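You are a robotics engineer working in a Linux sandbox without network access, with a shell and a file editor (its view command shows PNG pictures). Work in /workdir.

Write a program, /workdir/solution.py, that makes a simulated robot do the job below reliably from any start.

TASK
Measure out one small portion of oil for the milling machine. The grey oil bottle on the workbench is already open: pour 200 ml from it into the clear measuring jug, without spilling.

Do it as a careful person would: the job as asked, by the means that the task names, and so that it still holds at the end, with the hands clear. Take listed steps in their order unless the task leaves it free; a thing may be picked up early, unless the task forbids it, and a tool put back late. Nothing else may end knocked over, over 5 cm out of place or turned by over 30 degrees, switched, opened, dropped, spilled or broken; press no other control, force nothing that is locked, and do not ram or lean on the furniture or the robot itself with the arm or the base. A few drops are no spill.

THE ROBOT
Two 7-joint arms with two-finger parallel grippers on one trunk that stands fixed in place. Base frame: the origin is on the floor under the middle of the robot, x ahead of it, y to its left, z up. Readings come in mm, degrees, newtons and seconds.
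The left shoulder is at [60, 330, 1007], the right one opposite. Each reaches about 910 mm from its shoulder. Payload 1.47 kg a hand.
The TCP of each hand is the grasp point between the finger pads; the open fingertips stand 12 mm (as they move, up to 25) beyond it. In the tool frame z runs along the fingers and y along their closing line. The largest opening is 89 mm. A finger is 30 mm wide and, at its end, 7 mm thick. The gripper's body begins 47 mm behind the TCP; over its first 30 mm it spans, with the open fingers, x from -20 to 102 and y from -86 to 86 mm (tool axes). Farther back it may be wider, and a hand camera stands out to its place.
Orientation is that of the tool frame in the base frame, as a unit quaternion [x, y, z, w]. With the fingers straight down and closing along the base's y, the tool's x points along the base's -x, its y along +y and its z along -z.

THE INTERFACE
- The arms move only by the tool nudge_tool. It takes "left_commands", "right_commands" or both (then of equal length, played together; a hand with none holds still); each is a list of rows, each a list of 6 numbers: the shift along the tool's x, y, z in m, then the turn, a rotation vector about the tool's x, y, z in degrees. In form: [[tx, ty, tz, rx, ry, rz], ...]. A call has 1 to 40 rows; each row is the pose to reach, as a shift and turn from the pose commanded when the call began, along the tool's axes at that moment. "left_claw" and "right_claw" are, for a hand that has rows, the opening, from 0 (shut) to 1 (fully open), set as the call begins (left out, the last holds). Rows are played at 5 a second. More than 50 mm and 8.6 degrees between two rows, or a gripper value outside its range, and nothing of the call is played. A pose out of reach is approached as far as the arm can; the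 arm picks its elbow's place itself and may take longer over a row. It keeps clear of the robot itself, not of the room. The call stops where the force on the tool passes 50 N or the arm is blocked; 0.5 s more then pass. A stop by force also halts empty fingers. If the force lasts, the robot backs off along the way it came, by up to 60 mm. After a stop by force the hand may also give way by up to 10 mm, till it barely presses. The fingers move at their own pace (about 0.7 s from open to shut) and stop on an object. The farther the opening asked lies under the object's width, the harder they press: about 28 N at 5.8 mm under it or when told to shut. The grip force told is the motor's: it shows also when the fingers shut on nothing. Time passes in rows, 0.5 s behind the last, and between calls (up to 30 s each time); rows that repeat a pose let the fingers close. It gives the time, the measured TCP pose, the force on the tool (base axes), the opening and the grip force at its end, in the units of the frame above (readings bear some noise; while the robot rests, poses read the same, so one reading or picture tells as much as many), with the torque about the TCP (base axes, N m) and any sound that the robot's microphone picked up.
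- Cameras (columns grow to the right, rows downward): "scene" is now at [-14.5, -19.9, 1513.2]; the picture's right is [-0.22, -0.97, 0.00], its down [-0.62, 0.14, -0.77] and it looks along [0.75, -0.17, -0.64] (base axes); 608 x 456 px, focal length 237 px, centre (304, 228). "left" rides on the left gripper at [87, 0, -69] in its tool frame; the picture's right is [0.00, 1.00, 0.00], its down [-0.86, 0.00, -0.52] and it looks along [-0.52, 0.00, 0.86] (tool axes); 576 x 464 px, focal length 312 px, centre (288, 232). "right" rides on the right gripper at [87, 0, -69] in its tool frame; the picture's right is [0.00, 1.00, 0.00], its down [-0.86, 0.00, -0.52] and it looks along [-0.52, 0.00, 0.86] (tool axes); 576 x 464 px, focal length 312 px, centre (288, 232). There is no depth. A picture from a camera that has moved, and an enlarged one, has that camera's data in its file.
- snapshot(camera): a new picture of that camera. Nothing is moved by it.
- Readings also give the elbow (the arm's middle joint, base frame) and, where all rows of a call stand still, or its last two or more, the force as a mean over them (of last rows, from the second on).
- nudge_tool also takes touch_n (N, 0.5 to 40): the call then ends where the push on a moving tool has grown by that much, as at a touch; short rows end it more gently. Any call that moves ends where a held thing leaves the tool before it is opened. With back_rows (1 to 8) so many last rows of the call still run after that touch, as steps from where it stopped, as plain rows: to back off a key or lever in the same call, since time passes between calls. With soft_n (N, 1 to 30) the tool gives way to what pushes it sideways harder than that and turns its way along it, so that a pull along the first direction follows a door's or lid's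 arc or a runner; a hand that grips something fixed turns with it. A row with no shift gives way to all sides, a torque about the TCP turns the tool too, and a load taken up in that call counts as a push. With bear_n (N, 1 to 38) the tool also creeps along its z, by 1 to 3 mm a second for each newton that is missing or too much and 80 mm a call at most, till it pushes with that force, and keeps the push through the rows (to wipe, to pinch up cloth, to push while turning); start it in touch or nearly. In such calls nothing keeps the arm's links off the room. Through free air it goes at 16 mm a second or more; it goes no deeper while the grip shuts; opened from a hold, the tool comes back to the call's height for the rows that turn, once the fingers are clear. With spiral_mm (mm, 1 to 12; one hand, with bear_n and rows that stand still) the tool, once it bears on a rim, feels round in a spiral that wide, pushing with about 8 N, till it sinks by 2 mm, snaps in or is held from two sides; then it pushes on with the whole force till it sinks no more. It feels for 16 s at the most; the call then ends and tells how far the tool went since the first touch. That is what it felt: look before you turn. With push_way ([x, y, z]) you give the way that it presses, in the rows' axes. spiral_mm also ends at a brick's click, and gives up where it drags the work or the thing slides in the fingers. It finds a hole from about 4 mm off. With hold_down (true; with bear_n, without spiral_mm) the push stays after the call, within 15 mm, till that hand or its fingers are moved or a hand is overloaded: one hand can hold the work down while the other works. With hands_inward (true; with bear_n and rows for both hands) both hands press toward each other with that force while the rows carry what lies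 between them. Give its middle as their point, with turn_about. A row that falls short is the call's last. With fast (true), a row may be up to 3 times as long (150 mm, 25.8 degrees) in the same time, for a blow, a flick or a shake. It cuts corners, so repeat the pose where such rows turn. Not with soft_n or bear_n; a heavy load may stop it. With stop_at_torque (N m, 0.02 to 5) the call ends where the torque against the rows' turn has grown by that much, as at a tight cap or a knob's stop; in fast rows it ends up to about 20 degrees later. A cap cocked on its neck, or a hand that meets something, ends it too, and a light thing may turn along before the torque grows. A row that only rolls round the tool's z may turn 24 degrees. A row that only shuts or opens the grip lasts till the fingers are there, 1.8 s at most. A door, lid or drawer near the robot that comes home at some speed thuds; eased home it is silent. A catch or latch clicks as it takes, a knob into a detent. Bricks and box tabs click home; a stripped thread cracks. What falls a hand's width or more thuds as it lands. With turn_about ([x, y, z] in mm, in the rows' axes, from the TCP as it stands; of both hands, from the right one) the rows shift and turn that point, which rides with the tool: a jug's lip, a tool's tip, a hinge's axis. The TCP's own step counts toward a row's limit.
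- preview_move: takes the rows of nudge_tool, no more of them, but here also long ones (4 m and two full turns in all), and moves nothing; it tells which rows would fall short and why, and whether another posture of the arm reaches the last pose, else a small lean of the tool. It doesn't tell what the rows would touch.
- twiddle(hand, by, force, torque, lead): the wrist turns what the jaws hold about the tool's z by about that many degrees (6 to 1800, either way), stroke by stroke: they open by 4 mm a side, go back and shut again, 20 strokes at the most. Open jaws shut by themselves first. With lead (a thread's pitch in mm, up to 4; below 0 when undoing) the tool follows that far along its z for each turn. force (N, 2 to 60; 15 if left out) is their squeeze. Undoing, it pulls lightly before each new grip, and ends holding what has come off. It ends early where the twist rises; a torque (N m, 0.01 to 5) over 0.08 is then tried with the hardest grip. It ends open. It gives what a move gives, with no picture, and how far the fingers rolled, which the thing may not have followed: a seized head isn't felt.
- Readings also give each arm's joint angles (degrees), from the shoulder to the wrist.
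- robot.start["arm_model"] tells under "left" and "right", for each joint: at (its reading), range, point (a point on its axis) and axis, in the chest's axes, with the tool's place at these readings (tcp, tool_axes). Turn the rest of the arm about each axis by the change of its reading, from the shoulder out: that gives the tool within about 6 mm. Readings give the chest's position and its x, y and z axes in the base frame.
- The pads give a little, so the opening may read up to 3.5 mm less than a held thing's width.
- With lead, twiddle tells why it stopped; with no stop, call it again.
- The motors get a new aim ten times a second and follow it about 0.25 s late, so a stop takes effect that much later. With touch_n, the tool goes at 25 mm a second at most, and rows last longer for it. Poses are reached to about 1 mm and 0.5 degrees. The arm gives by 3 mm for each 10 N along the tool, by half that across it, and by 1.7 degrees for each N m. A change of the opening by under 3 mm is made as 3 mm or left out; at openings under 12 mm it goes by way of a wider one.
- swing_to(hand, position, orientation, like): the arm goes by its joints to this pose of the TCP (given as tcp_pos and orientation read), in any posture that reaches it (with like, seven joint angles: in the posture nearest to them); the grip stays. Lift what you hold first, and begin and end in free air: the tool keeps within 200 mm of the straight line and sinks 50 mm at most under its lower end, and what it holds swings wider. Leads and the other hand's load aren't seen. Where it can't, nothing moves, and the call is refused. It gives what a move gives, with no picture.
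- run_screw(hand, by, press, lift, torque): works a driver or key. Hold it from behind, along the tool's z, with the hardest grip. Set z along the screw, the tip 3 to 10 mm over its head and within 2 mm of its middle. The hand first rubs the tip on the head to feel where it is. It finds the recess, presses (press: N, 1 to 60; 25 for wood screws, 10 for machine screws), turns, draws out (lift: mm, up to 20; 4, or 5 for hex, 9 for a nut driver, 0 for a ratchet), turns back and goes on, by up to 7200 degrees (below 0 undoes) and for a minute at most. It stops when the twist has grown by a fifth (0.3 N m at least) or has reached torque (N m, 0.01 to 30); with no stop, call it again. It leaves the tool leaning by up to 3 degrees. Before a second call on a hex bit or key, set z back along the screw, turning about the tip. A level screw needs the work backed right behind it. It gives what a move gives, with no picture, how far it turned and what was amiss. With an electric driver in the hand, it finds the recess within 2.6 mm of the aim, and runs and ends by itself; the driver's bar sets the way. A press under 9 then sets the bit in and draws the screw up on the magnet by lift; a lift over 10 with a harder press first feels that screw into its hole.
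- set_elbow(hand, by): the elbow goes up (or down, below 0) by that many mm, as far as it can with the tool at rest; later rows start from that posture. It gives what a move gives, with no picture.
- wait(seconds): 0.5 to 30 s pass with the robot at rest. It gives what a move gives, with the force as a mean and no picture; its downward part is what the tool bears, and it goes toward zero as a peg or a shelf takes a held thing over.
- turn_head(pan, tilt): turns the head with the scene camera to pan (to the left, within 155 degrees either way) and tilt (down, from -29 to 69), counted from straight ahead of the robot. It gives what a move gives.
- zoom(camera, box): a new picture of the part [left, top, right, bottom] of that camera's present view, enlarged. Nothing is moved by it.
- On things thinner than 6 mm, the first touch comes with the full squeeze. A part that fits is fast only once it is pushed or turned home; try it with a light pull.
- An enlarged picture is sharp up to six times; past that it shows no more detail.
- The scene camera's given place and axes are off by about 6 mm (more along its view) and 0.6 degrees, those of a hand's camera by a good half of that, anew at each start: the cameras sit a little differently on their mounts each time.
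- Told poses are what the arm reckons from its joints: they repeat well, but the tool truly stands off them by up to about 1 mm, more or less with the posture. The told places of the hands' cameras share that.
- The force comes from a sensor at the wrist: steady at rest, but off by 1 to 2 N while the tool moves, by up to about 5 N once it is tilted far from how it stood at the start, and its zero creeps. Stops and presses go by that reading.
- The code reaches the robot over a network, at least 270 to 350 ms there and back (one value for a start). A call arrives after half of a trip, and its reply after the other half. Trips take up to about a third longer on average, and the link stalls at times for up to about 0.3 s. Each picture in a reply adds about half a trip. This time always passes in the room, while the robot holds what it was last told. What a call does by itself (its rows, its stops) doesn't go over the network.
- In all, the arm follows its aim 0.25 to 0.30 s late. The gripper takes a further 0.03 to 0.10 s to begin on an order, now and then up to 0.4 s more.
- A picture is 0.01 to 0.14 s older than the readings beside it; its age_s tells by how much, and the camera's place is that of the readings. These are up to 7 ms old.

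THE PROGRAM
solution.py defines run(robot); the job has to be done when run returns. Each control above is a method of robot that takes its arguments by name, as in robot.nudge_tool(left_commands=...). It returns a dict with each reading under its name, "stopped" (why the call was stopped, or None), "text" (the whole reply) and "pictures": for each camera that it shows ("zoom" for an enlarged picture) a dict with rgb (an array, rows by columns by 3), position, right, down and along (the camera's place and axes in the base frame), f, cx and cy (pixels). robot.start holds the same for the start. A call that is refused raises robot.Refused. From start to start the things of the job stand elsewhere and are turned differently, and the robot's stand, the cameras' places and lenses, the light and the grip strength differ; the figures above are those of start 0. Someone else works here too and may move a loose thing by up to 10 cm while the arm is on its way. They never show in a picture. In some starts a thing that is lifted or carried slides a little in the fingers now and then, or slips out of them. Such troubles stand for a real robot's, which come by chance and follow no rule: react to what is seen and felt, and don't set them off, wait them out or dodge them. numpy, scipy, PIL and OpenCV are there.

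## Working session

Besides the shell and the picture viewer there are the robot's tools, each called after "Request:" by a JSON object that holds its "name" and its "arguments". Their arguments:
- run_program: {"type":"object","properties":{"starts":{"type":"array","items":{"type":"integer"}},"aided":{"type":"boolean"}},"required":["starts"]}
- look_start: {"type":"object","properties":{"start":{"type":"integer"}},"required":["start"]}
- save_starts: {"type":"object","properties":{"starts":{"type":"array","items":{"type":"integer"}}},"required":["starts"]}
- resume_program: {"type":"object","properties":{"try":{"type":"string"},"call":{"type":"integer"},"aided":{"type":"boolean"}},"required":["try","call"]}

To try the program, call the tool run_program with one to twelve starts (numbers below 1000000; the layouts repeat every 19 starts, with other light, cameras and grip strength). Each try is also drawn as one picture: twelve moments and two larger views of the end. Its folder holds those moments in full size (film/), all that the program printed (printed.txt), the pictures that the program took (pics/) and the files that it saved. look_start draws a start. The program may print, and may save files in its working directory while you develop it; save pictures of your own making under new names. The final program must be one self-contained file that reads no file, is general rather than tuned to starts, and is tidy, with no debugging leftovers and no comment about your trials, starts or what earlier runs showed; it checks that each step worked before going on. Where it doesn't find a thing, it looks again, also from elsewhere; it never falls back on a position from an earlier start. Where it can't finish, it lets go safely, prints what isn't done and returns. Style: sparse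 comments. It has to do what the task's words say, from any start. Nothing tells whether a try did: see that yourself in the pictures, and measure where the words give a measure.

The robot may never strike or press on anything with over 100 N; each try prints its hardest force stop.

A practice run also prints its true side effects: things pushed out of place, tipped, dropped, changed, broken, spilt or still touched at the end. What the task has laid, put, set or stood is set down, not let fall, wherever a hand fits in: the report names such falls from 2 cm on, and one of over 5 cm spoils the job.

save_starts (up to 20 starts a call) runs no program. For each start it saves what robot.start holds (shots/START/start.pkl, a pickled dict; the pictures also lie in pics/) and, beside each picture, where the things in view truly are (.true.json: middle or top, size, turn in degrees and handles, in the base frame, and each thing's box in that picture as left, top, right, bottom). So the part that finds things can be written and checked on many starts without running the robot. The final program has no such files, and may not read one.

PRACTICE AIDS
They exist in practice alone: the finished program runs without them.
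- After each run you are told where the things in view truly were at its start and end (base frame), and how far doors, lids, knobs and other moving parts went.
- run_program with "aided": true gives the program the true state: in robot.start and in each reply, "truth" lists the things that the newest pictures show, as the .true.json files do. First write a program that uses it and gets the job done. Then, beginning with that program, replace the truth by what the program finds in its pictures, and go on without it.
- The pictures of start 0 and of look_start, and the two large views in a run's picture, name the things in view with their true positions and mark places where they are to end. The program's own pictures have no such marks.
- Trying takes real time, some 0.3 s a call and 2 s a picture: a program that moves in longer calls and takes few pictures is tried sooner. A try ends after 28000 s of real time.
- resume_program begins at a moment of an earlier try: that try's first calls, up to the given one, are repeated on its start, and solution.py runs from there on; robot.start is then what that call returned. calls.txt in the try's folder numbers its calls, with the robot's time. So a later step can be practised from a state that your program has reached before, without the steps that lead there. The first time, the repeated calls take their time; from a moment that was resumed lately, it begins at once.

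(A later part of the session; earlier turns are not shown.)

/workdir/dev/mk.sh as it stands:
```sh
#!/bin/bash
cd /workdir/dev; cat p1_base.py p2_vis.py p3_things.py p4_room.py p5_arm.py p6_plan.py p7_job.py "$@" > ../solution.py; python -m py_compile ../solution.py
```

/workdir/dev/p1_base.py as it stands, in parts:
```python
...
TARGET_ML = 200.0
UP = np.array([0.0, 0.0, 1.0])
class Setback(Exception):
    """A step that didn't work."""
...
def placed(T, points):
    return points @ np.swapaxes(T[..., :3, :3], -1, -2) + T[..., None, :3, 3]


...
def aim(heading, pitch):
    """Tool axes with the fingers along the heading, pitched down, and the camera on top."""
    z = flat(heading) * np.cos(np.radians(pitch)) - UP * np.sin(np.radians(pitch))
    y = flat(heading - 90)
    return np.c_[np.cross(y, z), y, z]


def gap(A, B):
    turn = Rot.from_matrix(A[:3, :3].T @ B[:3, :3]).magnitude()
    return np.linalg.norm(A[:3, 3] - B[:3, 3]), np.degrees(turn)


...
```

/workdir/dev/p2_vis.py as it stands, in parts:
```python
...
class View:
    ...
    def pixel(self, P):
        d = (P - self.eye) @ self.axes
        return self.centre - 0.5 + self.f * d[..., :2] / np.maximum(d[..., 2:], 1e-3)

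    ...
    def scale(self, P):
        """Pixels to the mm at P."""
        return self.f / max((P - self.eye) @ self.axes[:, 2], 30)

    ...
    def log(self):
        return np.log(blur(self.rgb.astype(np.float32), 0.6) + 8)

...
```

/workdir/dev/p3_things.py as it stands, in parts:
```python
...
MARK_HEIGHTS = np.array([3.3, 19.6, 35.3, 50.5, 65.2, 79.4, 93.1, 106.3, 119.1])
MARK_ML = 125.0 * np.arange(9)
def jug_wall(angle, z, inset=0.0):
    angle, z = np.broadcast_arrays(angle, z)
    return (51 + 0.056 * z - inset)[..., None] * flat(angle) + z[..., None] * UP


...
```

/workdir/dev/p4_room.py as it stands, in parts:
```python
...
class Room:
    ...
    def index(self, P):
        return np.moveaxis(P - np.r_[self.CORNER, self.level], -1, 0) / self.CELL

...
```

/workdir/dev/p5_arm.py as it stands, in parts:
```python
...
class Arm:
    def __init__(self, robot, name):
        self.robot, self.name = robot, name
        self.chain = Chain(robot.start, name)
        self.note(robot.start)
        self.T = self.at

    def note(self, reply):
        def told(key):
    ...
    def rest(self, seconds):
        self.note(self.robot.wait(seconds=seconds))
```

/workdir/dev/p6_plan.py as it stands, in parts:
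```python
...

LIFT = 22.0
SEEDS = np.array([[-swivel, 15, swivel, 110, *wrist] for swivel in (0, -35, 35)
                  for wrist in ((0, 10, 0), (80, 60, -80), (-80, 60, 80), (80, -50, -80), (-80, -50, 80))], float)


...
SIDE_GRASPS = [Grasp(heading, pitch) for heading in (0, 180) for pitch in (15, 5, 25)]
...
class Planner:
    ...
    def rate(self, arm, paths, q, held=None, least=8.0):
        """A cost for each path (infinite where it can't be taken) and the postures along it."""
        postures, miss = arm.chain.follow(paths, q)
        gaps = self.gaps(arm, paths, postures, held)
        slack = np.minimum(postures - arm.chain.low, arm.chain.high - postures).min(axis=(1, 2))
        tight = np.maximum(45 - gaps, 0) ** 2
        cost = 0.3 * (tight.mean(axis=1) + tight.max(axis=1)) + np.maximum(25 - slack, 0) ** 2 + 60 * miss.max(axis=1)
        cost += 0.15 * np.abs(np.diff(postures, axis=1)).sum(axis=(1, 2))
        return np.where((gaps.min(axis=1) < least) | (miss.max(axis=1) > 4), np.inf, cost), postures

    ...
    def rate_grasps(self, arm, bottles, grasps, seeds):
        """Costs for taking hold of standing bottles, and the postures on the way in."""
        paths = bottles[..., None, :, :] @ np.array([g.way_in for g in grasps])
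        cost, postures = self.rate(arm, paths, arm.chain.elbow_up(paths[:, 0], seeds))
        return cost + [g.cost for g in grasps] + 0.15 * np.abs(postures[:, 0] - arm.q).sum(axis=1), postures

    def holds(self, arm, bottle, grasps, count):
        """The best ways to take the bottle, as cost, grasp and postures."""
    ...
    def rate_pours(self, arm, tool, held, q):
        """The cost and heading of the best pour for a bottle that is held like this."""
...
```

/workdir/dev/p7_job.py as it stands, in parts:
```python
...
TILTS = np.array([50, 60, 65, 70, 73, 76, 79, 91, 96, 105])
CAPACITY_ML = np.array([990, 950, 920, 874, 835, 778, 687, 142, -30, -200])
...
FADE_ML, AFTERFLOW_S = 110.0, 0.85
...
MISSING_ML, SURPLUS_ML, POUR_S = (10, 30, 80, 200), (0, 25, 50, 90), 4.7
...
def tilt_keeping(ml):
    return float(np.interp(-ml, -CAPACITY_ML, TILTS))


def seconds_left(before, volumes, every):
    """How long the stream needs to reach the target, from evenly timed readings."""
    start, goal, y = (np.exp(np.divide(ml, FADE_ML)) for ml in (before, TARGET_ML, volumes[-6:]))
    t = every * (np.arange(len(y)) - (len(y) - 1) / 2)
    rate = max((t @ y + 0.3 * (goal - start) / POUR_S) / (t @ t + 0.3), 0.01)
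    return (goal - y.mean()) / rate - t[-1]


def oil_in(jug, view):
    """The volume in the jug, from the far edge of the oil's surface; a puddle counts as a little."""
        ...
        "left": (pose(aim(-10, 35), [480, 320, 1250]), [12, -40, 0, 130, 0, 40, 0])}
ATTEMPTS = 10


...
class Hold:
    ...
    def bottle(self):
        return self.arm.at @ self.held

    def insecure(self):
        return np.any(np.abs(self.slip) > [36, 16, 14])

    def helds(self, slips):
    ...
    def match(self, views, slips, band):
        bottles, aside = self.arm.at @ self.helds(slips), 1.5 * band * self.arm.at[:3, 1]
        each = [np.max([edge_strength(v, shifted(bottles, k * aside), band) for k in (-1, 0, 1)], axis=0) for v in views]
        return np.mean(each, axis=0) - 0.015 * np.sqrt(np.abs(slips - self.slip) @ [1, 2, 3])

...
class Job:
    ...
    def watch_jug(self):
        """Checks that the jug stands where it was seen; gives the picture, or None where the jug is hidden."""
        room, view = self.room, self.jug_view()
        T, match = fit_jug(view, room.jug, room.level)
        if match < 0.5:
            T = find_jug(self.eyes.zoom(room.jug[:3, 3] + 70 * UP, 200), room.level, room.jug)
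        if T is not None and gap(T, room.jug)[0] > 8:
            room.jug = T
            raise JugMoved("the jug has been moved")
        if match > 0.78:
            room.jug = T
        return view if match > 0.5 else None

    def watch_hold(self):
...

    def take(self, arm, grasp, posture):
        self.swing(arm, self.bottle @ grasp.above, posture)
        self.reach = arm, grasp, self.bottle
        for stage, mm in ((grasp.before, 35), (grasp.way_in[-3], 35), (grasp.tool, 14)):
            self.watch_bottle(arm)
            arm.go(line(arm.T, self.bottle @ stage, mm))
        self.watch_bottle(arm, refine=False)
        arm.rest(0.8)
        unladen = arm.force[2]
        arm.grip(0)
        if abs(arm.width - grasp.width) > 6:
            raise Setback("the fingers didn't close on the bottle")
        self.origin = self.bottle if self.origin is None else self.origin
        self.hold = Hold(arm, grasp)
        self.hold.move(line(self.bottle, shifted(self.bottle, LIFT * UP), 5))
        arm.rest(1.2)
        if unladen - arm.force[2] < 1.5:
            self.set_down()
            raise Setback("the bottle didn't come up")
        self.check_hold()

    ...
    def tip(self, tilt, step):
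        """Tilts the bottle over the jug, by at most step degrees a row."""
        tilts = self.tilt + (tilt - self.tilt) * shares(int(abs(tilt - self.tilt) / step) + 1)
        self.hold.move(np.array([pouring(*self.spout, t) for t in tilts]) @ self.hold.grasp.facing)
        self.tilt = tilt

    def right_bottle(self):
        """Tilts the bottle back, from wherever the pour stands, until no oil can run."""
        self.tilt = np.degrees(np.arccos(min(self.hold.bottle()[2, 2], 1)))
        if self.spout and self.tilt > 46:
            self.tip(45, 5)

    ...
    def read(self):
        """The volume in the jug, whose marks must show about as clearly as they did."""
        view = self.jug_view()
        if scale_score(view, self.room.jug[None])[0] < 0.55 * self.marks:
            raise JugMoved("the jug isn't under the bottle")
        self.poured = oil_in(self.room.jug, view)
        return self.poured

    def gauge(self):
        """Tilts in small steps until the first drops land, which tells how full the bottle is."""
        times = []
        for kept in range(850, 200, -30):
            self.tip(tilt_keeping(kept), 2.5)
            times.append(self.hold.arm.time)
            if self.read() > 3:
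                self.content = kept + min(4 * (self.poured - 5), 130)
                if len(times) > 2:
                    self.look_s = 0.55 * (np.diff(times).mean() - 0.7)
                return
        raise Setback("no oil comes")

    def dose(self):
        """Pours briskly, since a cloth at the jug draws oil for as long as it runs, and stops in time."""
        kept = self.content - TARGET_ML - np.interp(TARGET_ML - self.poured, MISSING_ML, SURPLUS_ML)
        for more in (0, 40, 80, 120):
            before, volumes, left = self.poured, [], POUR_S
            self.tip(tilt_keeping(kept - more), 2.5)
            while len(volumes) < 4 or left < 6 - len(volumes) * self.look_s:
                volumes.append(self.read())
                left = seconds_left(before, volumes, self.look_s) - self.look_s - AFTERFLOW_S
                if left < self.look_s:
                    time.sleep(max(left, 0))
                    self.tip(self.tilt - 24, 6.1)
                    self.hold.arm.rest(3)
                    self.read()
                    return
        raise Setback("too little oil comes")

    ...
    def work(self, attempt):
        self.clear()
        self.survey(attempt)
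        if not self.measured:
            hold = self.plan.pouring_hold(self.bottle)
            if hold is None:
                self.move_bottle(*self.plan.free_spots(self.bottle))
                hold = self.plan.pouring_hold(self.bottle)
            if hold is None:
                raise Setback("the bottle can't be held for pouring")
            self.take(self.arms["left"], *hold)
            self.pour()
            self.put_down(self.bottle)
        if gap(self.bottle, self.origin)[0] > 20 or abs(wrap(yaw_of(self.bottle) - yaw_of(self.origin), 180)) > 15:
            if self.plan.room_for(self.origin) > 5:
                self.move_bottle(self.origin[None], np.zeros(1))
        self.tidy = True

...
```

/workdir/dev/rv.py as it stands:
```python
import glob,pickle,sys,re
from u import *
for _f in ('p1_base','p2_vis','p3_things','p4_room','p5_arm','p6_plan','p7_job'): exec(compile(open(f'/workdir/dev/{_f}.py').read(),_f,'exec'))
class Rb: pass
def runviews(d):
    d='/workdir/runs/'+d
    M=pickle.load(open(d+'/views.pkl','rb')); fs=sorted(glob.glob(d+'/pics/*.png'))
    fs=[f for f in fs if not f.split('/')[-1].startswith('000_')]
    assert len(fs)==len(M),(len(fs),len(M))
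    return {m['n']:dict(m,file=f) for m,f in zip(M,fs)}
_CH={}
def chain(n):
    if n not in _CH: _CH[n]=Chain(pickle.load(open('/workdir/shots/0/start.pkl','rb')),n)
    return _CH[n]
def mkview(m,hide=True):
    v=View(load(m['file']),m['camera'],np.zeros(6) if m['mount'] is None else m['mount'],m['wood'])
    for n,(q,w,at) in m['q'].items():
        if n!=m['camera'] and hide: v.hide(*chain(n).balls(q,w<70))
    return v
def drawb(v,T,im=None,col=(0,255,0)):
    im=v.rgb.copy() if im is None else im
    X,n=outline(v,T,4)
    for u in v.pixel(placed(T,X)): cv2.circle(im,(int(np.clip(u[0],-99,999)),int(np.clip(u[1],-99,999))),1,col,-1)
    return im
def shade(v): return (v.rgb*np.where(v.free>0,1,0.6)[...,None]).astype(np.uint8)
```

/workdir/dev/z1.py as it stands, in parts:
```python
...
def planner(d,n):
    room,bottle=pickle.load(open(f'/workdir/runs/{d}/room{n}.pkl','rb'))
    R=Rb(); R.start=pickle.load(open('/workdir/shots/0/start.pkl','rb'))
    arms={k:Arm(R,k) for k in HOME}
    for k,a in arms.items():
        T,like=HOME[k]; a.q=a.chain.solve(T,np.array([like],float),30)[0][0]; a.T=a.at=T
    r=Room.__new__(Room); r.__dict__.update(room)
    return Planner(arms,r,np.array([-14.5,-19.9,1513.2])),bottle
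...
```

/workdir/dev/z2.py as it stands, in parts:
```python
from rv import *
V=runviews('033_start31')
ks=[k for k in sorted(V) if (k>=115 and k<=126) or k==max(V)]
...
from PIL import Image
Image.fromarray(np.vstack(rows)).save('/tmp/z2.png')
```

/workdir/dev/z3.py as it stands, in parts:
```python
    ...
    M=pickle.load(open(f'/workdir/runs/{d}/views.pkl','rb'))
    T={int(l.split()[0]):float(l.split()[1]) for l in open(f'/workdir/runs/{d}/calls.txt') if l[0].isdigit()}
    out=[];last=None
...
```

```bash
cd /workdir/dev; python - <<'E'
s=open('p7_job.py').read()
def rep(a,b):
    global s
    assert s.count(a)==1,a
    s=s.replace(a,b)
rep('''ATTEMPTS = 10
''','''POURING_ATTEMPTS, ATTEMPTS = 11, 14
''')
rep('''    def insecure(self):
        return np.any(np.abs(self.slip) > [36, 16, 14])
''','''    def tilt(self):
        return np.degrees(np.arccos(min(self.bottle()[2, 2], 1)))

    def insecure(self):
        return np.any(np.abs(self.slip) > [8 if self.grasp.by_neck else 36, 16, 14])
''')
rep('''        if T is not None and gap(T, room.jug)[0] > 8:
''','''        if T is not None and gap(T, room.jug)[0] > (8 if match > 0.7 else 20):
''')
rep('''        return view if match > 0.5 else None
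''','''        return view if match > 0.7 else None
''')
rep('''        self.tilt = np.degrees(np.arccos(min(self.hold.bottle()[2, 2], 1)))
        if self.spout''','''        self.tilt = self.hold.tilt()
        if self.spout''')
rep('''                self.content = kept + min(4 * (self.poured - 5), 130)
''','''                self.content = np.interp(self.hold.tilt(), TILTS, CAPACITY_ML) + min(4 * (self.poured - 5), 130)
''')
rep('''                    self.look_s = 0.55 * (np.diff(times).mean() - 0.7)
''','''                    self.look_s = 0.55 * (np.median(np.diff(times)) - 0.7)
''')
a=s.index("        for more in (0, 40, 80, 120):"); b=s.index('        raise Setback("too little oil comes")')
s=s[:a]+'''        for _ in range(4):
            before, volumes, left = self.poured, [], POUR_S
            self.tip(tilt_keeping(kept), 2.5)
            while len(volumes) < 4 or (len(volumes) < 14 and left < POUR_S + 0.8):
                volumes.append(self.read())
                left = seconds_left(before, volumes, self.look_s)
                spare = left - self.look_s - AFTERFLOW_S
                if spare < self.look_s or volumes[-1] > TARGET_ML - 8:
                    time.sleep(np.clip(spare, 0, self.look_s))
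                    self.tip(self.tilt - 24, 6.1)
                    self.hold.arm.rest(3)
                    self.read()
                    return
            kept -= np.clip(FADE_ML * np.log(left / POUR_S), 10, 60)
'''+s[b:]
rep('''        if not self.measured:
            hold = self.plan.pouring_hold''','''        if not self.measured and attempt < POURING_ATTEMPTS:
            hold = self.plan.pouring_hold''')
open('p7_job.py','w').write(s)
E
python - <<'E'
import numpy as np,re
for s in (20,27,28,29,30,31,32,34,35,3,11):
    d=f'/workdir/runs/033_start{s}'
    L=[l.split() for l in open(d+'/log.txt') if l.startswith('dose')]
    t=[float(l[1]) for l in L if l[3]=='None']
    C=[(float(l.split()[1]),l.split()[3]) for l in open(d+'/calls.txt') if l[0].isdigit()]
    i=max(k for k,c in enumerate(C) if c[1]=='nudge_tool' and abs(c[0]-float([l for l in L if l[3]!='None'][0][1]))<0.11)
    z=[]
    k=i+1
    while C[k][1]=='zoom': z.append(C[k][0]); k+=1
    print(s,'mean %.2f med %.2f true %.2f'%(0.55*(np.diff(t).mean()-0.7),0.55*(np.median(np.diff(t))-0.7),np.diff(z).mean()),len(t),np.diff(t).round(1))
E
```

```text
20 mean 0.55 med 0.55 true 0.55 12 [1.7 1.7 1.6 1.8 1.7 1.7 1.7 1.7 1.7 1.7 1.7]
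27 mean 0.56 med 0.55 true 0.55 6 [1.6 1.9 1.7 1.7 1.7]
28 mean 0.53 med 0.55 true 0.52 11 [1.7 1.6 1.7 1.8 1.6 1.6 1.7 1.7 1.6 1.7]
29 mean 0.47 med 0.47 true 0.47 7 [1.5 1.6 1.6 1.5 1.6 1.5]
30 mean 0.46 med 0.44 true 0.48 8 [1.6 1.5 1.6 1.5 1.5 1.6 1.5]
31 mean 0.55 med 0.49 true 0.50 7 [1.7 1.5 1.6 1.4 1.6 2.4]
32 mean 0.52 med 0.50 true 0.56 12 [1.6 1.6 1.7 1.7 1.6 1.7 1.6 1.7 1.6 1.6 1.7]
34 mean 0.50 med 0.50 true 0.57 13 [1.7 1.6 1.5 1.6 1.6 1.8 1.6 1.6 1.7 1.5 1.6 1.6]
35 mean 0.48 med 0.49 true 0.49 11 [1.6 1.5 1.6 1.7 1.5 1.6 1.5 1.5 1.6 1.6]
3 mean 0.59 med 0.55 true 0.54 11 [1.7 1.6 2.5 1.7 1.7 1.7 1.7 1.6 1.7 1.8]
11 mean 0.46 med 0.44 true 0.48 13 [1.7 1.5 1.5 1.5 1.7 1.4 1.6 1.5 1.5 1.5 1.6 1.5]
```

```bash
cd /workdir/dev; cat > z10.py <<'E'
from rv import *
import types
rng=np.random.default_rng(0)
class Sim:
    def __init__(s,err,look):
        s.t=0;s.content=650+err;s.v=4.;s.tl=tilt_keeping(650);s.sched=[(0,s.tl)];s.hist=[(0,4.)];s.look=look;s.stream=0
    def adv(s,dt):
        for _ in range(int(round(dt/0.02))):
            s.t+=0.02; ts,tl=zip(*s.sched); tilt=np.interp(s.t-0.28,ts,tl)
            S=s.content-s.v-np.interp(tilt,TILTS,CAPACITY_ML); q=0.019*max(S,0)**1.5
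            s.v+=q*0.02; s.hist.append((s.t,s.v)); s.stream+=0.02*(q>1)
    def trip(s): return s.look*0.3*(1+rng.exponential(0.2))+(rng.random()<0.03)*0.3
def trial(err):
    look=rng.uniform(0.46,0.57); sim=Sim(err,look)
    j=Job.__new__(Job); j.content=650; j.poured=4.; j.tilt=sim.tl; j.look_s=look+rng.normal(0,0.025); j.n=0
    def tip(tilt,step):
        n=int(abs(tilt-j.tilt)/step)+1; sim.adv(sim.trip()); last=sim.sched[-1][1]
        sim.sched+=[(sim.t,last),(sim.t+0.2*n,tilt+rng.normal(0,0.15))]; sim.adv(0.2*n+0.7+sim.trip()+0.8*(n==1 and rng.random()<0.15)); j.tilt=tilt; j.n+=1
    def read():
        sim.adv(sim.trip()); ts,vs=zip(*sim.hist); v=np.interp(sim.t-0.07-0.2,ts,vs)+rng.normal(0,3.5 if j.tilt>70 else 1); sim.adv(look-0.36*look); j.poured=v; return v
    j.tip,j.read=tip,read; j.hold=types.SimpleNamespace(arm=types.SimpleNamespace(rest=sim.adv))
    globals()['time']=types.SimpleNamespace(sleep=sim.adv)
    import rv; rv.time=globals()['time']
    try:
        for k in range(3):
            if j.poured<186: j.dose()
    except Setback: pass
    return sim.v,sim.stream,j.n
for err in (60,30,0,-20,-35,-50,-80,-120):
    r=np.array([trial(err) for _ in range(25)])
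    print(err,'vol %.0f±%.1f [%.0f %.0f] stream %.1f max %.1f tips %.1f'%(r[:,0].mean(),r[:,0].std(),r[:,0].min(),r[:,0].max(),r[:,1].mean(),r[:,1].max(),r[:,2].mean()))
E
time python z10.py
```

```text
60 vol 206±4.3 [198 214] stream 4.0 max 4.4 tips 2.0
30 vol 197±3.8 [187 204] stream 4.5 max 4.9 tips 2.0
0 vol 192±2.3 [188 196] stream 4.9 max 5.7 tips 2.0
-20 vol 192±4.1 [185 202] stream 5.9 max 8.4 tips 2.5
-35 vol 192±4.6 [186 204] stream 7.2 max 9.4 tips 2.6
-50 vol 197±7.5 [186 210] stream 9.7 max 11.4 tips 3.0
-80 vol 194±6.8 [186 219] stream 10.1 max 14.8 tips 3.5
-120 vol 194±4.8 [188 203] stream 12.4 max 15.5 tips 3.9
real	0m1.179s
user	0m1.295s
sys	0m0.060s
```

```bash
cd /workdir/dev; ./mk.sh hooks.py; python -c "import ast;ast.parse(open('/workdir/solution.py').read())"
```

```text
(no output)
```

Request:
{"name": "run_program", "arguments": {"starts": [31,32,33,35,36,37,38,40,42,43,44,45], "aided": true}}

```text
start 31: the program ran to its end; ended at 144 s after 112 calls; force stops 0; side effects: none; picture: runs/034_start31/film.png
truly, at the start (base frame, mm): way oil bottle middle [541.0, -59.0, 991.0], turned -70.0 degrees; measuring jug middle [698.0, 104.0, 954.0], turned -91.0 degrees
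truly, at the end (base frame, mm): way oil bottle middle [542.0, -57.0, 991.0], turned -70.0 degrees; measuring jug middle [698.0, 105.0, 953.0], turned -90.0 degrees; deburring stone middle [610.0, -490.0, 892.0], turned 0.0 degrees; job card middle [600.0, -300.0, 881.0], turned -90.0 degrees; microfibre cloth middle [700.0, 319.0, 883.0], its own corners [[536.0, 488.0, 884.0], [534.0, 165.0, 883.0], [854.0, 155.0, 883.0], [859.0, 479.0, 883.0]], 100% lying open
truly, parts that move: spray button slides from 0 (shut) to 4 (open) mm: -0 at the start, -0 to -0 on the way, -0 at the end; left workbench drawer slides from 0 (shut) to 465 (open) mm: 0 at the start, 0 to 0 on the way, 0 at the end
Done: about 198 ml of oil are in the jug.

start 32: the program ran to its end; ended at 255 s after 189 calls; force stops 0; side effects: none; picture: runs/034_start32/film.png
truly, at the start (base frame, mm): way oil bottle middle [783.0, -311.0, 991.0], turned 97.0 degrees; measuring jug middle [798.0, 104.0, 954.0], turned -91.0 degrees
truly, at the end (base frame, mm): way oil bottle middle [783.0, -309.0, 991.0], turned 97.0 degrees; measuring jug middle [798.0, 105.0, 953.0], turned -90.0 degrees; deburring stone middle [710.0, -490.0, 892.0], turned 0.0 degrees; job card middle [700.0, -300.0, 881.0], turned -90.0 degrees
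truly, parts that move: spray button slides from 0 (shut) to 4 (open) mm: -0 at the start, -0 to -0 on the way, -0 at the end; spray bottle trigger turns from 0 (shut) to 20 (open) degrees: -0 at the start, -0 to -0 on the way, -0 at the end; left workbench drawer slides from 0 (shut) to 465 (open) mm: 0 at the start, 0 to 0 on the way, 0 at the end
Done: about 199 ml of oil are in the jug.

start 33: the program ran to its end; ended at 237 s after 177 calls; force stops 0; side effects: none; picture: runs/034_start33/film.png
truly, at the start (base frame, mm): way oil bottle middle [739.0, -17.0, 991.0], turned 47.0 degrees; measuring jug middle [798.0, 154.0, 954.0], turned -91.0 degrees
truly, at the end (base frame, mm): way oil bottle middle [740.0, -15.0, 991.0], turned 47.0 degrees; measuring jug middle [798.0, 155.0, 953.0], turned -90.0 degrees; deburring stone middle [710.0, -440.0, 892.0], turned 0.0 degrees
truly, parts that move: spray button slides from 0 (shut) to 4 (open) mm: -0 at the start, -0 to -0 on the way, -0 at the end; left workbench drawer slides from 0 (shut) to 465 (open) mm: 0 at the start, 0 to 0 on the way, 0 at the end
Done: about 204 ml of oil are in the jug.

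start 35: the program ran to its end; ended at 267 s after 210 calls; force stops 0; side effects: none; picture: runs/034_start35/film.png
truly, at the start (base frame, mm): way oil bottle middle [721.0, -121.0, 991.0], turned 108.0 degrees; measuring jug middle [748.0, 154.0, 954.0], turned -91.0 degrees
truly, at the end (base frame, mm): way oil bottle middle [723.0, -122.0, 991.0], turned 106.0 degrees; measuring jug middle [748.0, 155.0, 953.0], turned -90.0 degrees; deburring stone middle [660.0, -440.0, 892.0], turned 0.0 degrees; job card middle [650.0, -250.0, 881.0], turned -90.0 degrees
truly, parts that move: spray button slides from 0 (shut) to 4 (open) mm: -0 at the start, -0 to -0 on the way, -0 at the end; left workbench drawer slides from 0 (shut) to 465 (open) mm: 0 at the start, 0 to 0 on the way, 0 at the end; spray bottle trigger turns from 0 (shut) to 20 (open) degrees: -0 at the start, -0 to -0 on the way, -0 at the end
Setback: the bottle didn't come up.
Done: about 195 ml of oil are in the jug.

start 36: the program ran to its end; ended at 225 s after 171 calls; force stops 0; side effects: none; picture: runs/034_start36/film.png
truly, at the start (base frame, mm): way oil bottle middle [634.0, -118.0, 991.0], turned -66.0 degrees; measuring jug middle [648.0, 104.0, 954.0], turned -91.0 degrees; job card middle [550.0, -300.0, 881.0], turned -90.0 degrees
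truly, at the end (base frame, mm): way oil bottle middle [636.0, -118.0, 991.0], turned -67.0 degrees; measuring jug middle [648.0, 105.0, 953.0], turned -90.0 degrees; deburring stone middle [560.0, -490.0, 892.0], turned 0.0 degrees; job card middle [550.0, -300.0, 881.0], turned -90.0 degrees; microfibre cloth middle [650.0, 319.0, 883.0], its own corners [[486.0, 488.0, 884.0], [484.0, 165.0, 883.0], [804.0, 155.0, 883.0], [809.0, 479.0, 883.0]], 100% lying open; rubber stamp middle [730.0, -330.0, 919.0], turned -90.0 degrees; spray button middle [750.0, -130.0, 1051.0], slid to -0.0 (shut 0.0, open 4.0)
truly, parts that move: spray button slides from 0 (shut) to 4 (open) mm: -0 at the start, -0 to -0 on the way, -0 at the end; spray bottle trigger turns from 0 (shut) to 20 (open) degrees: -0 at the start, -0 to -0 on the way, -0 at the end; left workbench drawer slides from 0 (shut) to 465 (open) mm: 0 at the start, 0 to 0 on the way, 0 at the end
Done: about 197 ml of oil are in the jug.

start 37: the program ran to its end; ended at 154 s after 116 calls; force stops 0; side effects: none; picture: runs/034_start37/film.png
truly, at the start (base frame, mm): way oil bottle middle [641.0, 25.0, 991.0], turned -82.0 degrees; measuring jug middle [798.0, 104.0, 954.0], turned -91.0 degrees
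truly, at the end (base frame, mm): way oil bottle middle [644.0, 27.0, 991.0], turned -82.0 degrees; measuring jug middle [798.0, 105.0, 953.0], turned -90.0 degrees; deburring stone middle [710.0, -490.0, 892.0], turned 0.0 degrees; job card middle [700.0, -300.0, 881.0], turned -90.0 degrees
truly, parts that move: spray button slides from 0 (shut) to 4 (open) mm: -0 at the start, -0 to -0 on the way, -0 at the end; left workbench drawer slides from 0 (shut) to 465 (open) mm: 0 at the start, 0 to 0 on the way, 0 at the end
Done: about 197 ml of oil are in the jug.

start 38: the program ran to its end; ended at 149 s after 113 calls; force stops 0; side effects: none; picture: runs/034_start38/film.png
truly, at the start (base frame, mm): way oil bottle middle [645.0, -163.0, 991.0], turned -64.0 degrees; measuring jug middle [798.0, 54.0, 954.0], turned -91.0 degrees
truly, at the end (base frame, mm): way oil bottle middle [646.0, -160.0, 991.0], turned -63.0 degrees; measuring jug middle [798.0, 55.0, 953.0], turned -90.0 degrees; job card middle [700.0, -350.0, 881.0], turned -90.0 degrees; deburring stone middle [710.0, -540.0, 892.0], turned 0.0 degrees
truly, parts that move: spray button slides from 0 (shut) to 4 (open) mm: -0 at the start, -0 to -0 on the way, -0 at the end; left workbench drawer slides from 0 (shut) to 465 (open) mm: 0 at the start, 0 to 0 on the way, 0 at the end
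Done: about 200 ml of oil are in the jug.

start 40: the program ran to its end; ended at 250 s after 178 calls; force stops 0; side effects: none; picture: runs/034_start40/film.png
truly, at the start (base frame, mm): way oil bottle middle [838.0, -241.0, 991.0], turned -5.0 degrees; measuring jug middle [698.0, 104.0, 954.0], turned -91.0 degrees
truly, at the end (base frame, mm): way oil bottle middle [837.0, -241.0, 991.0], turned -6.0 degrees; measuring jug middle [698.0, 105.0, 953.0], turned -90.0 degrees; deburring stone middle [610.0, -490.0, 892.0], turned 0.0 degrees; job card middle [600.0, -300.0, 881.0], turned -90.0 degrees; microfibre cloth middle [700.0, 319.0, 883.0], its own corners [[536.0, 488.0, 884.0], [534.0, 165.0, 883.0], [854.0, 155.0, 883.0], [859.0, 479.0, 883.0]], 100% lying open
truly, parts that move: spray button slides from 0 (shut) to 4 (open) mm: -0 at the start, -0 to -0 on the way, -0 at the end; spray bottle trigger turns from 0 (shut) to 20 (open) degrees: -0 at the start, -0 to -0 on the way, -0 at the end; left workbench drawer slides from 0 (shut) to 465 (open) mm: 0 at the start, 0 to 0 on the way, 0 at the end
Done: about 200 ml of oil are in the jug.

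start 42: the program ran to its end; ended at 326 s after 251 calls; force stops 0; side effects: none; picture: runs/034_start42/film.png
truly, at the start (base frame, mm): way oil bottle middle [745.0, -146.0, 991.0], turned -120.0 degrees; measuring jug middle [748.0, 104.0, 954.0], turned -91.0 degrees
truly, at the end (base frame, mm): way oil bottle middle [747.0, -146.0, 991.0], turned -121.0 degrees; measuring jug middle [748.0, 105.0, 953.0], turned -90.0 degrees; deburring stone middle [660.0, -490.0, 892.0], turned 0.0 degrees; job card middle [650.0, -300.0, 881.0], turned -90.0 degrees
truly, parts that move: spray button slides from 0 (shut) to 4 (open) mm: -0 at the start, -0 to -0 on the way, -0 at the end; left workbench drawer slides from 0 (shut) to 465 (open) mm: 0 at the start, 0 to 0 on the way, 0 at the end; spray bottle trigger turns from 0 (shut) to 20 (open) degrees: -0 at the start, -0 to -0 on the way, -0 at the end
Setback: the left arm was held up (out of reach).
Setback: the left arm was held up (out of reach).
Done: about 195 ml of oil are in the jug.

start 43: the program ran to its end; ended at 278 s after 217 calls; force stops 0; side effects: none; picture: runs/034_start43/film.png
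truly, at the start (base frame, mm): way oil bottle middle [654.0, 63.0, 991.0], turned -107.0 degrees; measuring jug middle [748.0, 254.0, 954.0], turned -91.0 degrees; parts scale tare button middle [634.0, -605.0, 899.0], slid to -0.0 (shut 0.0, open 2.0)
truly, at the end (base frame, mm): way oil bottle middle [656.0, 64.0, 991.0], turned -107.0 degrees; measuring jug middle [748.0, 255.0, 953.0], turned -90.0 degrees; deburring stone middle [660.0, -340.0, 892.0], turned 0.0 degrees; parts scale tare button middle [634.0, -605.0, 899.0], slid to -0.0 (shut 0.0, open 2.0)
truly, parts that move: parts scale tare button slides from 0 (shut) to 2 (open) mm: -0 at the start, -0 to -0 on the way, -0 at the end; spray button slides from 0 (shut) to 4 (open) mm: -0 at the start, -0 to -0 on the way, -0 at the end; left workbench drawer slides from 0 (shut) to 465 (open) mm: 0 at the start, 0 to 0 on the way, 0 at the end
Setback: the bottle has slipped in the fingers.
Done: about 199 ml of oil are in the jug.

start 44: the program ran to its end; ended at 233 s after 174 calls; force stops 0; side effects: none; picture: runs/034_start44/film.png
truly, at the start (base frame, mm): way oil bottle middle [676.0, -21.0, 991.0], turned -98.0 degrees; measuring jug middle [798.0, 204.0, 954.0], turned -91.0 degrees
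truly, at the end (base frame, mm): way oil bottle middle [679.0, -22.0, 991.0], turned -99.0 degrees; measuring jug middle [798.0, 205.0, 953.0], turned -90.0 degrees; deburring stone middle [710.0, -390.0, 892.0], turned 0.0 degrees
truly, parts that move: spray button slides from 0 (shut) to 4 (open) mm: -0 at the start, -0 to -0 on the way, -0 at the end; left workbench drawer slides from 0 (shut) to 465 (open) mm: 0 at the start, 0 to 0 on the way, 0 at the end
Done: about 197 ml of oil are in the jug.

start 45: the program ran to its end; ended at 150 s after 111 calls; force stops 0; side effects: none; picture: runs/034_start45/film.png
truly, at the start (base frame, mm): way oil bottle middle [613.0, -6.0, 991.0], turned -4.0 degrees; measuring jug middle [648.0, 204.0, 954.0], turned -91.0 degrees; parts scale tare button middle [534.0, -655.0, 899.0], slid to -0.0 (shut 0.0, open 2.0); deburring stone middle [560.0, -390.0, 892.0], turned 0.0 degrees
truly, at the end (base frame, mm): way oil bottle middle [608.0, -9.0, 991.0], turned -5.0 degrees; measuring jug middle [648.0, 205.0, 953.0], turned -90.0 degrees; deburring stone middle [560.0, -390.0, 892.0], turned 0.0 degrees; microfibre cloth middle [650.0, 419.0, 883.0], its own corners [[486.0, 588.0, 884.0], [484.0, 265.0, 883.0], [804.0, 255.0, 883.0], [809.0, 579.0, 883.0]], 100% lying open; job card middle [550.0, -200.0, 881.0], turned -90.0 degrees; parts scale middle [620.0, -600.0, 889.0], turned -90.0 degrees
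truly, parts that move: parts scale tare button slides from 0 (shut) to 2 (open) mm: -0 at the start, -0 to -0 on the way, -0 at the end; spray button slides from 0 (shut) to 4 (open) mm: -0 at the start, -0 to -0 on the way, -0 at the end; left workbench drawer slides from 0 (shut) to 465 (open) mm: 0 at the start, 0 to 0 on the way, 0 at the end
Done: about 197 ml of oil are in the jug.
```

```bash
cd /workdir/runs; grep -vE "^(dose|  left| fit_)" 034_start42/log.txt | cut -c1-190 | grep -B9 -A6 "^setback"; for d in 034_start*; do echo $d $(grep -E "^final" $d/log.txt) $(grep -E "^ track" $d/log.txt | sed 's/.*track [0-9]* \(\[[^]]*\]\).*/\1/' | tr -d ' .' | uniq | tr '\n' ' ' | cut -c1-150); done
```

```text
  #51 nudge_tool right 5 71.6 [ 648.6 -126.3 1106.8] [ 27   9   2  95 -39  56  70] F [ 0.1  0.1 -0.1] M [0.02, 0.0, -0.01] 88.7  
  #52 nudge_tool right 3 73.0 [ 601.8 -105.1 1167.2] [ 30   4   4  92 -38  66  69] F [ 0.5  0.1 -0.2] M [0.01, 0.04, -0.02] 88.3  
  #53 nudge_tool right 2 74.2 [ 601.6 -104.2 1207.5] [ 30   6   5  84 -36  72  66] F [ 0.   0.1 -0.1] M [0.02, -0.02, -0.01] 88.7  
  #56 swing_to right 0 78.0 [ 480.4 -399.9 1250.2] [ 11 -44 -19 132   4  38 -21] F [0.2 0.  0. ] M [0.03, -0.01, 0.0] 88.7  
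pouring_hold True 0.39
  #57 swing_to left 0 81.8 [ 523.1 -141.1 1109.4] [ 68  50   1  60  88 -73 -70] F [-0.4  0.2 -0.5] M [0.05, -0.06, -0.04] 88.7  
  #60 nudge_tool left 4 84.4 [ 524.1 -141.5  980.2] [ 68  60   0  69  84 -74 -51] F [-0.1 -0.1 -0.1] M [0.04, 0.01, 0.0] 88.7  
  #63 nudge_tool left 2 86.6 [ 573.6 -137.3  973.9] [ 64  68  -1  54  85 -70 -58] F [-0.2  0.  -0.1] M [0.04, 0.02, -0.02] 88.7  
  #66 nudge_tool left 4 89.2 [ 617.2 -131.7  970.5] [ 60  80   0  29  88 -67 -71] F [-0.1  0.1 -0.2] M [0.05, 0.0, -0.03] 88.7  
setback the left arm was held up (out of reach)
  #67 nudge_tool left 5 91.1 [ 617.1 -131.9  970.6] [ 60  80   0  30  88 -67 -71] F [-0.1  0.1 -0.1] M [0.04, 0.01, -0.03] 88.7  
  #68 nudge_tool left 4 92.8 [ 523.  -141.2  979.9] [ 70  60  -3  69  86 -73 -51] F [0.  0.1 0. ] M [0.04, 0.0, -0.03] 88.7  
  #69 nudge_tool left 5 94.7 [ 523.  -142.  1108.3] [ 69  51  -1  59  90 -73 -70] F [-0.1  0.2 -0.6] M [0.05, -0.06, -0.04] 88.7  
  #70 swing_to left 0 98.1 [ 479.9  320.9 1249.7] [ 12 -45 -10 134   1  36  -9] F [-0.1  0.3  0.1] M [0.01, 0.02, -0.04] 88.7  
survey 3.58 879.77 550.0 500.0 [655.6 -128.3 879.8 y-174.0 t0.0] [745.6 122.6 884.3 y0.7 t2.0]
pouring_hold True 0.35
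  #88 swing_to left 0 122.8 [ 523.3 -143.  1108.9] [ 70  52  -2  56  92 -73 -72] F [-0.5 -0.1  0.2] M [0.04, 0.05, -0.01] 88.7  
  #91 nudge_tool left 4 125.4 [ 525.1 -140.5  980.2] [ 70  60  -3  70  86 -72 -50] F [ 0.   0.2 -0.2] M [0.04, -0.02, -0.05] 88.7  
  #94 nudge_tool left 2 127.6 [ 573.8 -137.9  974.5] [ 66  68  -3  54  87 -69 -58] F [-0.7 -0.1  0. ] M [0.05, 0.01, -0.02] 88.7  
  #97 nudge_tool left 4 130.3 [ 617.3 -131.9  970.2] [ 61  80  -2  30  89 -66 -71] F [ 0.1 -0.2 -0.3] M [0.05, -0.03, 0.02] 88.7  
setback the left arm was held up (out of reach)
  #98 nudge_tool left 5 132.3 [ 617.3 -132.   970.3] [ 61  80  -2  30  89 -66 -71] F [ 0.3 -0.1 -0.1] M [0.04, 0.0, 0.0] 88.7  
  #99 nudge_tool left 4 133.9 [ 522.4 -142.4  979.3] [ 70  61  -2  66  86 -74 -52] F [-0.2  0.   0.1] M [0.05, 0.02, -0.01] 88.7  
  #100 nudge_tool left 5 135.9 [ 522.3 -142.1 1109.1] [ 68  52   0  57  90 -74 -72] F [-0.3 -0.1 -0.4] M [0.05, -0.04, -0.01] 88.7  
  #101 swing_to left 0 139.1 [ 480.   319.9 1249.4] [ 12 -45  -9 134   1  35  -8] F [ 0.4 -0.3 -0.4] M [0.05, 0.01, 0.02] 88.7  
survey 3.68 879.89 550.0 500.0 [655.7 -128.1 879.9 y5.7 t0.0] [746.6 122.8 882.7 y0.9 t2.0]
pouring_hold True 0.36
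034_start31 final 200.08 [100] [010] [-110] [-120] [110]
034_start32 final 200.99 [110] [120] [000] [220] [120] [010] [120]
034_start33 final 202.7 [-110] [010] [-220] [-140] [-130] [-240] [-140] [-220] [-22-1]
034_start35 final 191.78 [210] [12-1] [130] [140] [450] [119-1] [311] [117-9] [127-9] [1211-6] [1111-4] [310] [32-1]
034_start36 final 198.07 [010] [110] [-210] [-110] [-310] [-220] [-210] [-220] [-110] [-22-1] [03-1]
034_start37 final 196.25 [-110] [-210] [-220] [010] [-121] [-221]
034_start38 final 204.03 [000] [021] [031] [021]
034_start40 final 208.35 [10-1] [3-1-1] [-230] [-221] [-231] [031] [-131] [-231] [2-10] [3-10]
034_start42 final 198.03 [010] [110] [-210-1] [-2101] [-1101] [0101] [-1101] [110] [020]
034_start43 final 201.52 [000] [-21-1] [20-40] [-100] [-110] [-111] [011] [-111] [-211] [-111] [000] [02-1] [-12-1]
034_start44 final 199.52 [110] [020] [100] [2-10] [200] [000] [200] [100] [-11-1]
034_start45 final 197.26 [110] [011] [021] [250] [-331] [-431] [371] [261] [460] [020]
```

```bash
cd /workdir/runs; python - <<'E'
import glob,re,numpy as np
for f in sorted(glob.glob('03[34]_start*/log.txt')+glob.glob('02[67]_start*/log.txt')):
    R=[]
    for l in open(f):
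        m=re.match(r'  #(\d+) (nudge_tool|swing_to) (\w+) \d+ [\d.]+ \[([^\]]*)\] \[([^\]]*)\]',l)
        if m: R.append((int(m[1]),m[3],np.array(m[5].split(),int)))
    n,h,q=min(R,key=lambda r:r[2][3])
    if q[3]<70: print(f[:12],n,h,q)
E
grep -E "^ fit_bottle|pouring_hold" 034_start42/log.txt | sed -n 6,12p; grep -n "6[56] " 034_start42/calls.txt | head -3
```

```text
026_start1/l 3 left [-112  -20  127   67  -14   29   31]
027_start21/ 212 right [ 10  32 -17  51  28  64 -30]
027_start22/ 119 left [-22  55  -2  58 -85 -42  71]
027_start23/ 212 right [  1  25   0  58  34  76 -60]
027_start24/ 49 left [ 45  28  -2  51 -38  91  74]
027_start25/ 76 left [-12  41 -10  56 -97 -54  92]
027_start3/l 125 left [-23  56  -1  58 -83 -43  69]
027_start8/l 188 left [ 72  54  -3  39 -72  96  95]
033_start27/ 163 left [ 71  57  -3  34 -72  97  92]
033_start32/ 498 left [ 10  78 -63  49 -27 -64  79]
033_start33/ 49 right [ 46  31 -12  48 -29  81  61]
033_start34/ 49 left [ -2  64 -25  48 -68 -49  77]
033_start35/ 267 left [-21  77  87  49 -36  28 -44]
034_start32/ 84 left [ 10  84 -78  46 -15 -65  87]
034_start33/ 80 left [-11  71 -13  45 -64 -52  63]
034_start37/ 20 left [ -24   53   32   61 -117  -76   73]
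034_start40/ 167 right [  6  40  -5  50  20  54 -28]
034_start42/ 132 left [ 60  85   0  19  89 -66 -77]
034_start43/ 49 left [ 45  28  -1  51 -38  91  75]
 fit_bottle 54 [654.4 -129.2 879.8 y5.1 t0.0] -> [656.3 -128.6 879.8 y5.4 t0.0] 0.75
pouring_hold True 0.39
 fit_bottle 58 [656.3 -128.6 879.8 y5.4 t0.0] -> [657.6 -129.4 879.8 y5.3 t0.0] 0.87
 fit_bottle 61 [657.6 -129.4 879.8 y5.3 t0.0] -> [652.0 -128.8 879.8 y6.6 t0.0] 0.62
 fit_bottle 64 [652.0 -128.8 879.8 y6.6 t0.0] -> [652.8 -129.1 879.8 y6.7 t0.0] 0.68
pouring_hold True 0.35
 fit_bottle 89 [655.6 -128.3 879.8 y-174.0 t0.0] -> [657.1 -129.2 879.8 y-175.1 t0.0] 0.86
65:65 87.4 s zoom
66:66 89.2 s nudge_tool
165:165 214.7 s zoom
```

```bash
cd /workdir/dev; cat > z11.py <<'E'
from z1 import *
p,b=planner('034_start42',1); arm=p.arms['left']
for i,(cost,g,post) in enumerate(p.holds(arm,b,SIDE_GRASPS,20)):
    held=np.linalg.inv(g.tool)@g.facing
    c,h=p.rate_pours(arm,b@g.tool,held,post[-1]); print('%.0f+%.0f@%d'%(cost,c,h),(b@g.tool)[:3,3],post[0],post[-1])
E
python z11.py; grep -vE "^(dose|  left| fit_)" ../runs/034_start42/log.txt | cut -c1-120 | grep -A8 "#119"
```

```text
72+2435@10 [ 632. -131.  970.] [ 62.  17.   0.  96. -84.  64. 108.] [ 55.  37.  -5.  89. -95.  53. 124.]
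77+553@0 [ 632. -131.  970.] [ 33.  20.  35.  95. -92.  73. 108.] [  31.   39.   27.   90. -108.   66.  121.]
77+4224@10 [ 632. -131.  970.] [ 90.  19. -35.  96. -74.  56. 106.] [ 76.  42. -36.  89. -79.  39. 123.]
89+773@-20 [ 626. -131.  970.] [ 60.  16.   0.  89. -70.  62.  95.] [ 54.  35.  -5.  88. -81.  47. 112.]
94+758@-20 [ 626. -131.  970.] [ 32.  19.  35.  89. -79.  70.  97.] [ 30.  37.  27.  88. -96.  60. 112.]
94+773@-20 [ 626. -131.  970.] [ 89.  19. -35.  90. -59.  55.  92.] [ 76.  39. -36.  89. -63.  34. 107.]
96+546@10 [ 632. -131.  970.] [ 63.  19.   0. 100. -96.  70. 119.] [  56.   39.   -4.   90. -105.   61.  133.]
102+397@10 [ 632. -131.  970.] [  33.   22.   37.  101. -105.   80.  118.] [  32.   43.   29.   92. -119.   75.  128.]
106+inf@-60 [ 632. -131.  970.] [ 95.  23. -38. 100. -86.  59. 119.] [ 79.  46. -38.  90. -89.  45. 135.]
236+229@-30 [ 632. -131.  970.] [ 68.  52.   1.  58.  89. -74. -71.] [ 59.  80.  -1.  29.  88. -64. -71.]
242+228@-30 [ 632. -131.  970.] [ 82.  55. -29.  57. 112. -63. -74.] [ 64.  82. -24.  28. 110. -58. -73.]
  #119 swing_to left 0 162.6 [ 523.2 -142.  1109.5] [ 68  51   0  59  89 -73 -70] F [-0.4 -0.2  0.6] M [0.03, 0.08, 0.02
  #122 nudge_tool left 4 165.3 [ 524.3 -141.7  979.3] [ 69  61  -1  68  85 -74 -52] F [ 0.3 -0.3  0.2] M [0.04, 0.05, 0.
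  #125 nudge_tool left 2 167.7 [ 578.6 -135.8  974.2] [ 64  66  -2  57  84 -69 -56] F [-0.2  0.5 -0.7] M [0.04, -0.1, -0
  #128 nudge_tool left 4 170.3 [ 622.  -130.5  970.3] [ 60  84   0  22  89 -66 -76] F [-0.3 -0.3 -0.8] M [0.06, -0.11, 0
   TRUTH way oil bottle ([656.0, -127.0, 992.0], -175.0, 1)
  #132 nudge_tool left 5 175.1 [ 621.5 -130.7  970.8] [ 60  85   0  19  89 -66 -77] F [-0.6 -2.4  2.4] M [0.03, 0.04, -0
  #133 nudge_tool left 5 177.8 [ 622.  -130.4  992.7] [ 61  75  -3  34  89 -65 -70] F [-0.1 -0.3 -7.4] M [0.02, 0.24, 0.
 track 135 [-2. 10. -1.] 0.38 [ 655.4 -126.2 1015.8] ([656.0, -126.0, 1014.0], -175.0, 1)
taken left side 0
```

```bash
cd /workdir/dev; python - <<'E'
s=open('p6_plan.py').read()
def rep(a,b):
    global s
    assert s.count(a)==1,a
    s=s.replace(a,b)
rep('''        slack = np.minimum(postures - arm.chain.low, arm.chain.high - postures).min(axis=(1, 2))
''','''        slack = np.minimum(postures - arm.chain.low - ELBOW_BEND, arm.chain.high - postures).min(axis=(1, 2))
''')
rep('''LIFT = 22.0
''','''LIFT = 22.0
# An arm that is nearly straight falls short of its aim.
ELBOW_BEND = np.array([0, 0, 0, 28, 0, 0, 0])
''')
rep('''        return cost + [g.cost for g in grasps] + 0.15''','''        cost += sum(300 * (np.abs(postures[:, 0] - q).max(axis=1) < 12) for q in arm.failed)
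        return cost + [g.cost for g in grasps] + 0.15''')
open('p6_plan.py','w').write(s)
s=open('p5_arm.py').read()
rep('''        self.T = self.at

    def note''','''        self.T, self.failed = self.at, []

    def note''')
open('p5_arm.py','w').write(s)
s=open('p7_job.py').read()
rep('''    def take(self, arm, grasp, posture):
''','''    def take(self, arm, grasp, posture):
        arm.failed.append(posture)  # Until the fingers have closed on the bottle.
''')
rep('''        self.origin = self.bottle if self.origin is None else self.origin
''','''        arm.failed.pop()
        self.origin = self.bottle if self.origin is None else self.origin
''')
open('p7_job.py','w').write(s)
E
cat > z12.py <<'E'
from rv import *
from PIL import Image
ims=[]
for d in ('034_start31','034_start40','034_start35','034_start38','034_start45','033_start31'):
    V=runviews(d); L=[l.split() for l in open(f'/workdir/runs/{d}/calls.txt') if l[0].isdigit()]
    k=[int(l[0])+1 for l in L if l[3]=='wait' and int(l[0])+1 in V and V[int(l[0])+1]['tilt']>50][-1]
    m=V[k]; v=mkview(m); jug=m['jug']; ml=oil_in(jug,v)
    c=v.pixel(placed(jug,jug_wall(180,35)[None])[0]); s=v.scale(jug[:3,3]); h=int(42*s); Z=600/(2*h)
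    x0,y0=int(c[0])-h,int(c[1])-h
    im=cv2.resize(np.ascontiguousarray(v.rgb[y0:y0+2*h,x0:x0+2*h]),(600,600),interpolation=cv2.INTER_CUBIC).astype(float)
    im=np.clip(im*170/np.percentile(im,95),0,255).astype(np.uint8)
    for vol,col in ((150,(0,255,255)),(200,(0,255,0)),(250,(255,255,255))):
        z=np.interp(vol,MARK_ML,MARK_HEIGHTS)
        P=jug[:3,3]+jug_wall(np.arange(130,250,12),z,3.0)+z*(jug[:3,2]-UP)
        for u in (v.pixel(P)+0.5-[x0,y0])*Z: cv2.circle(im,(int(u[0]),int(u[1])),2,col,-1)
    cv2.putText(im,f'{d} {ml:.0f}',(5,20),0,0.7,(255,255,0),2); ims.append(im)
Image.fromarray(np.vstack([np.hstack(ims[:3]),np.hstack(ims[3:])])).save('/tmp/z2.png')
E
python z12.py
```

```text
(no output)
```

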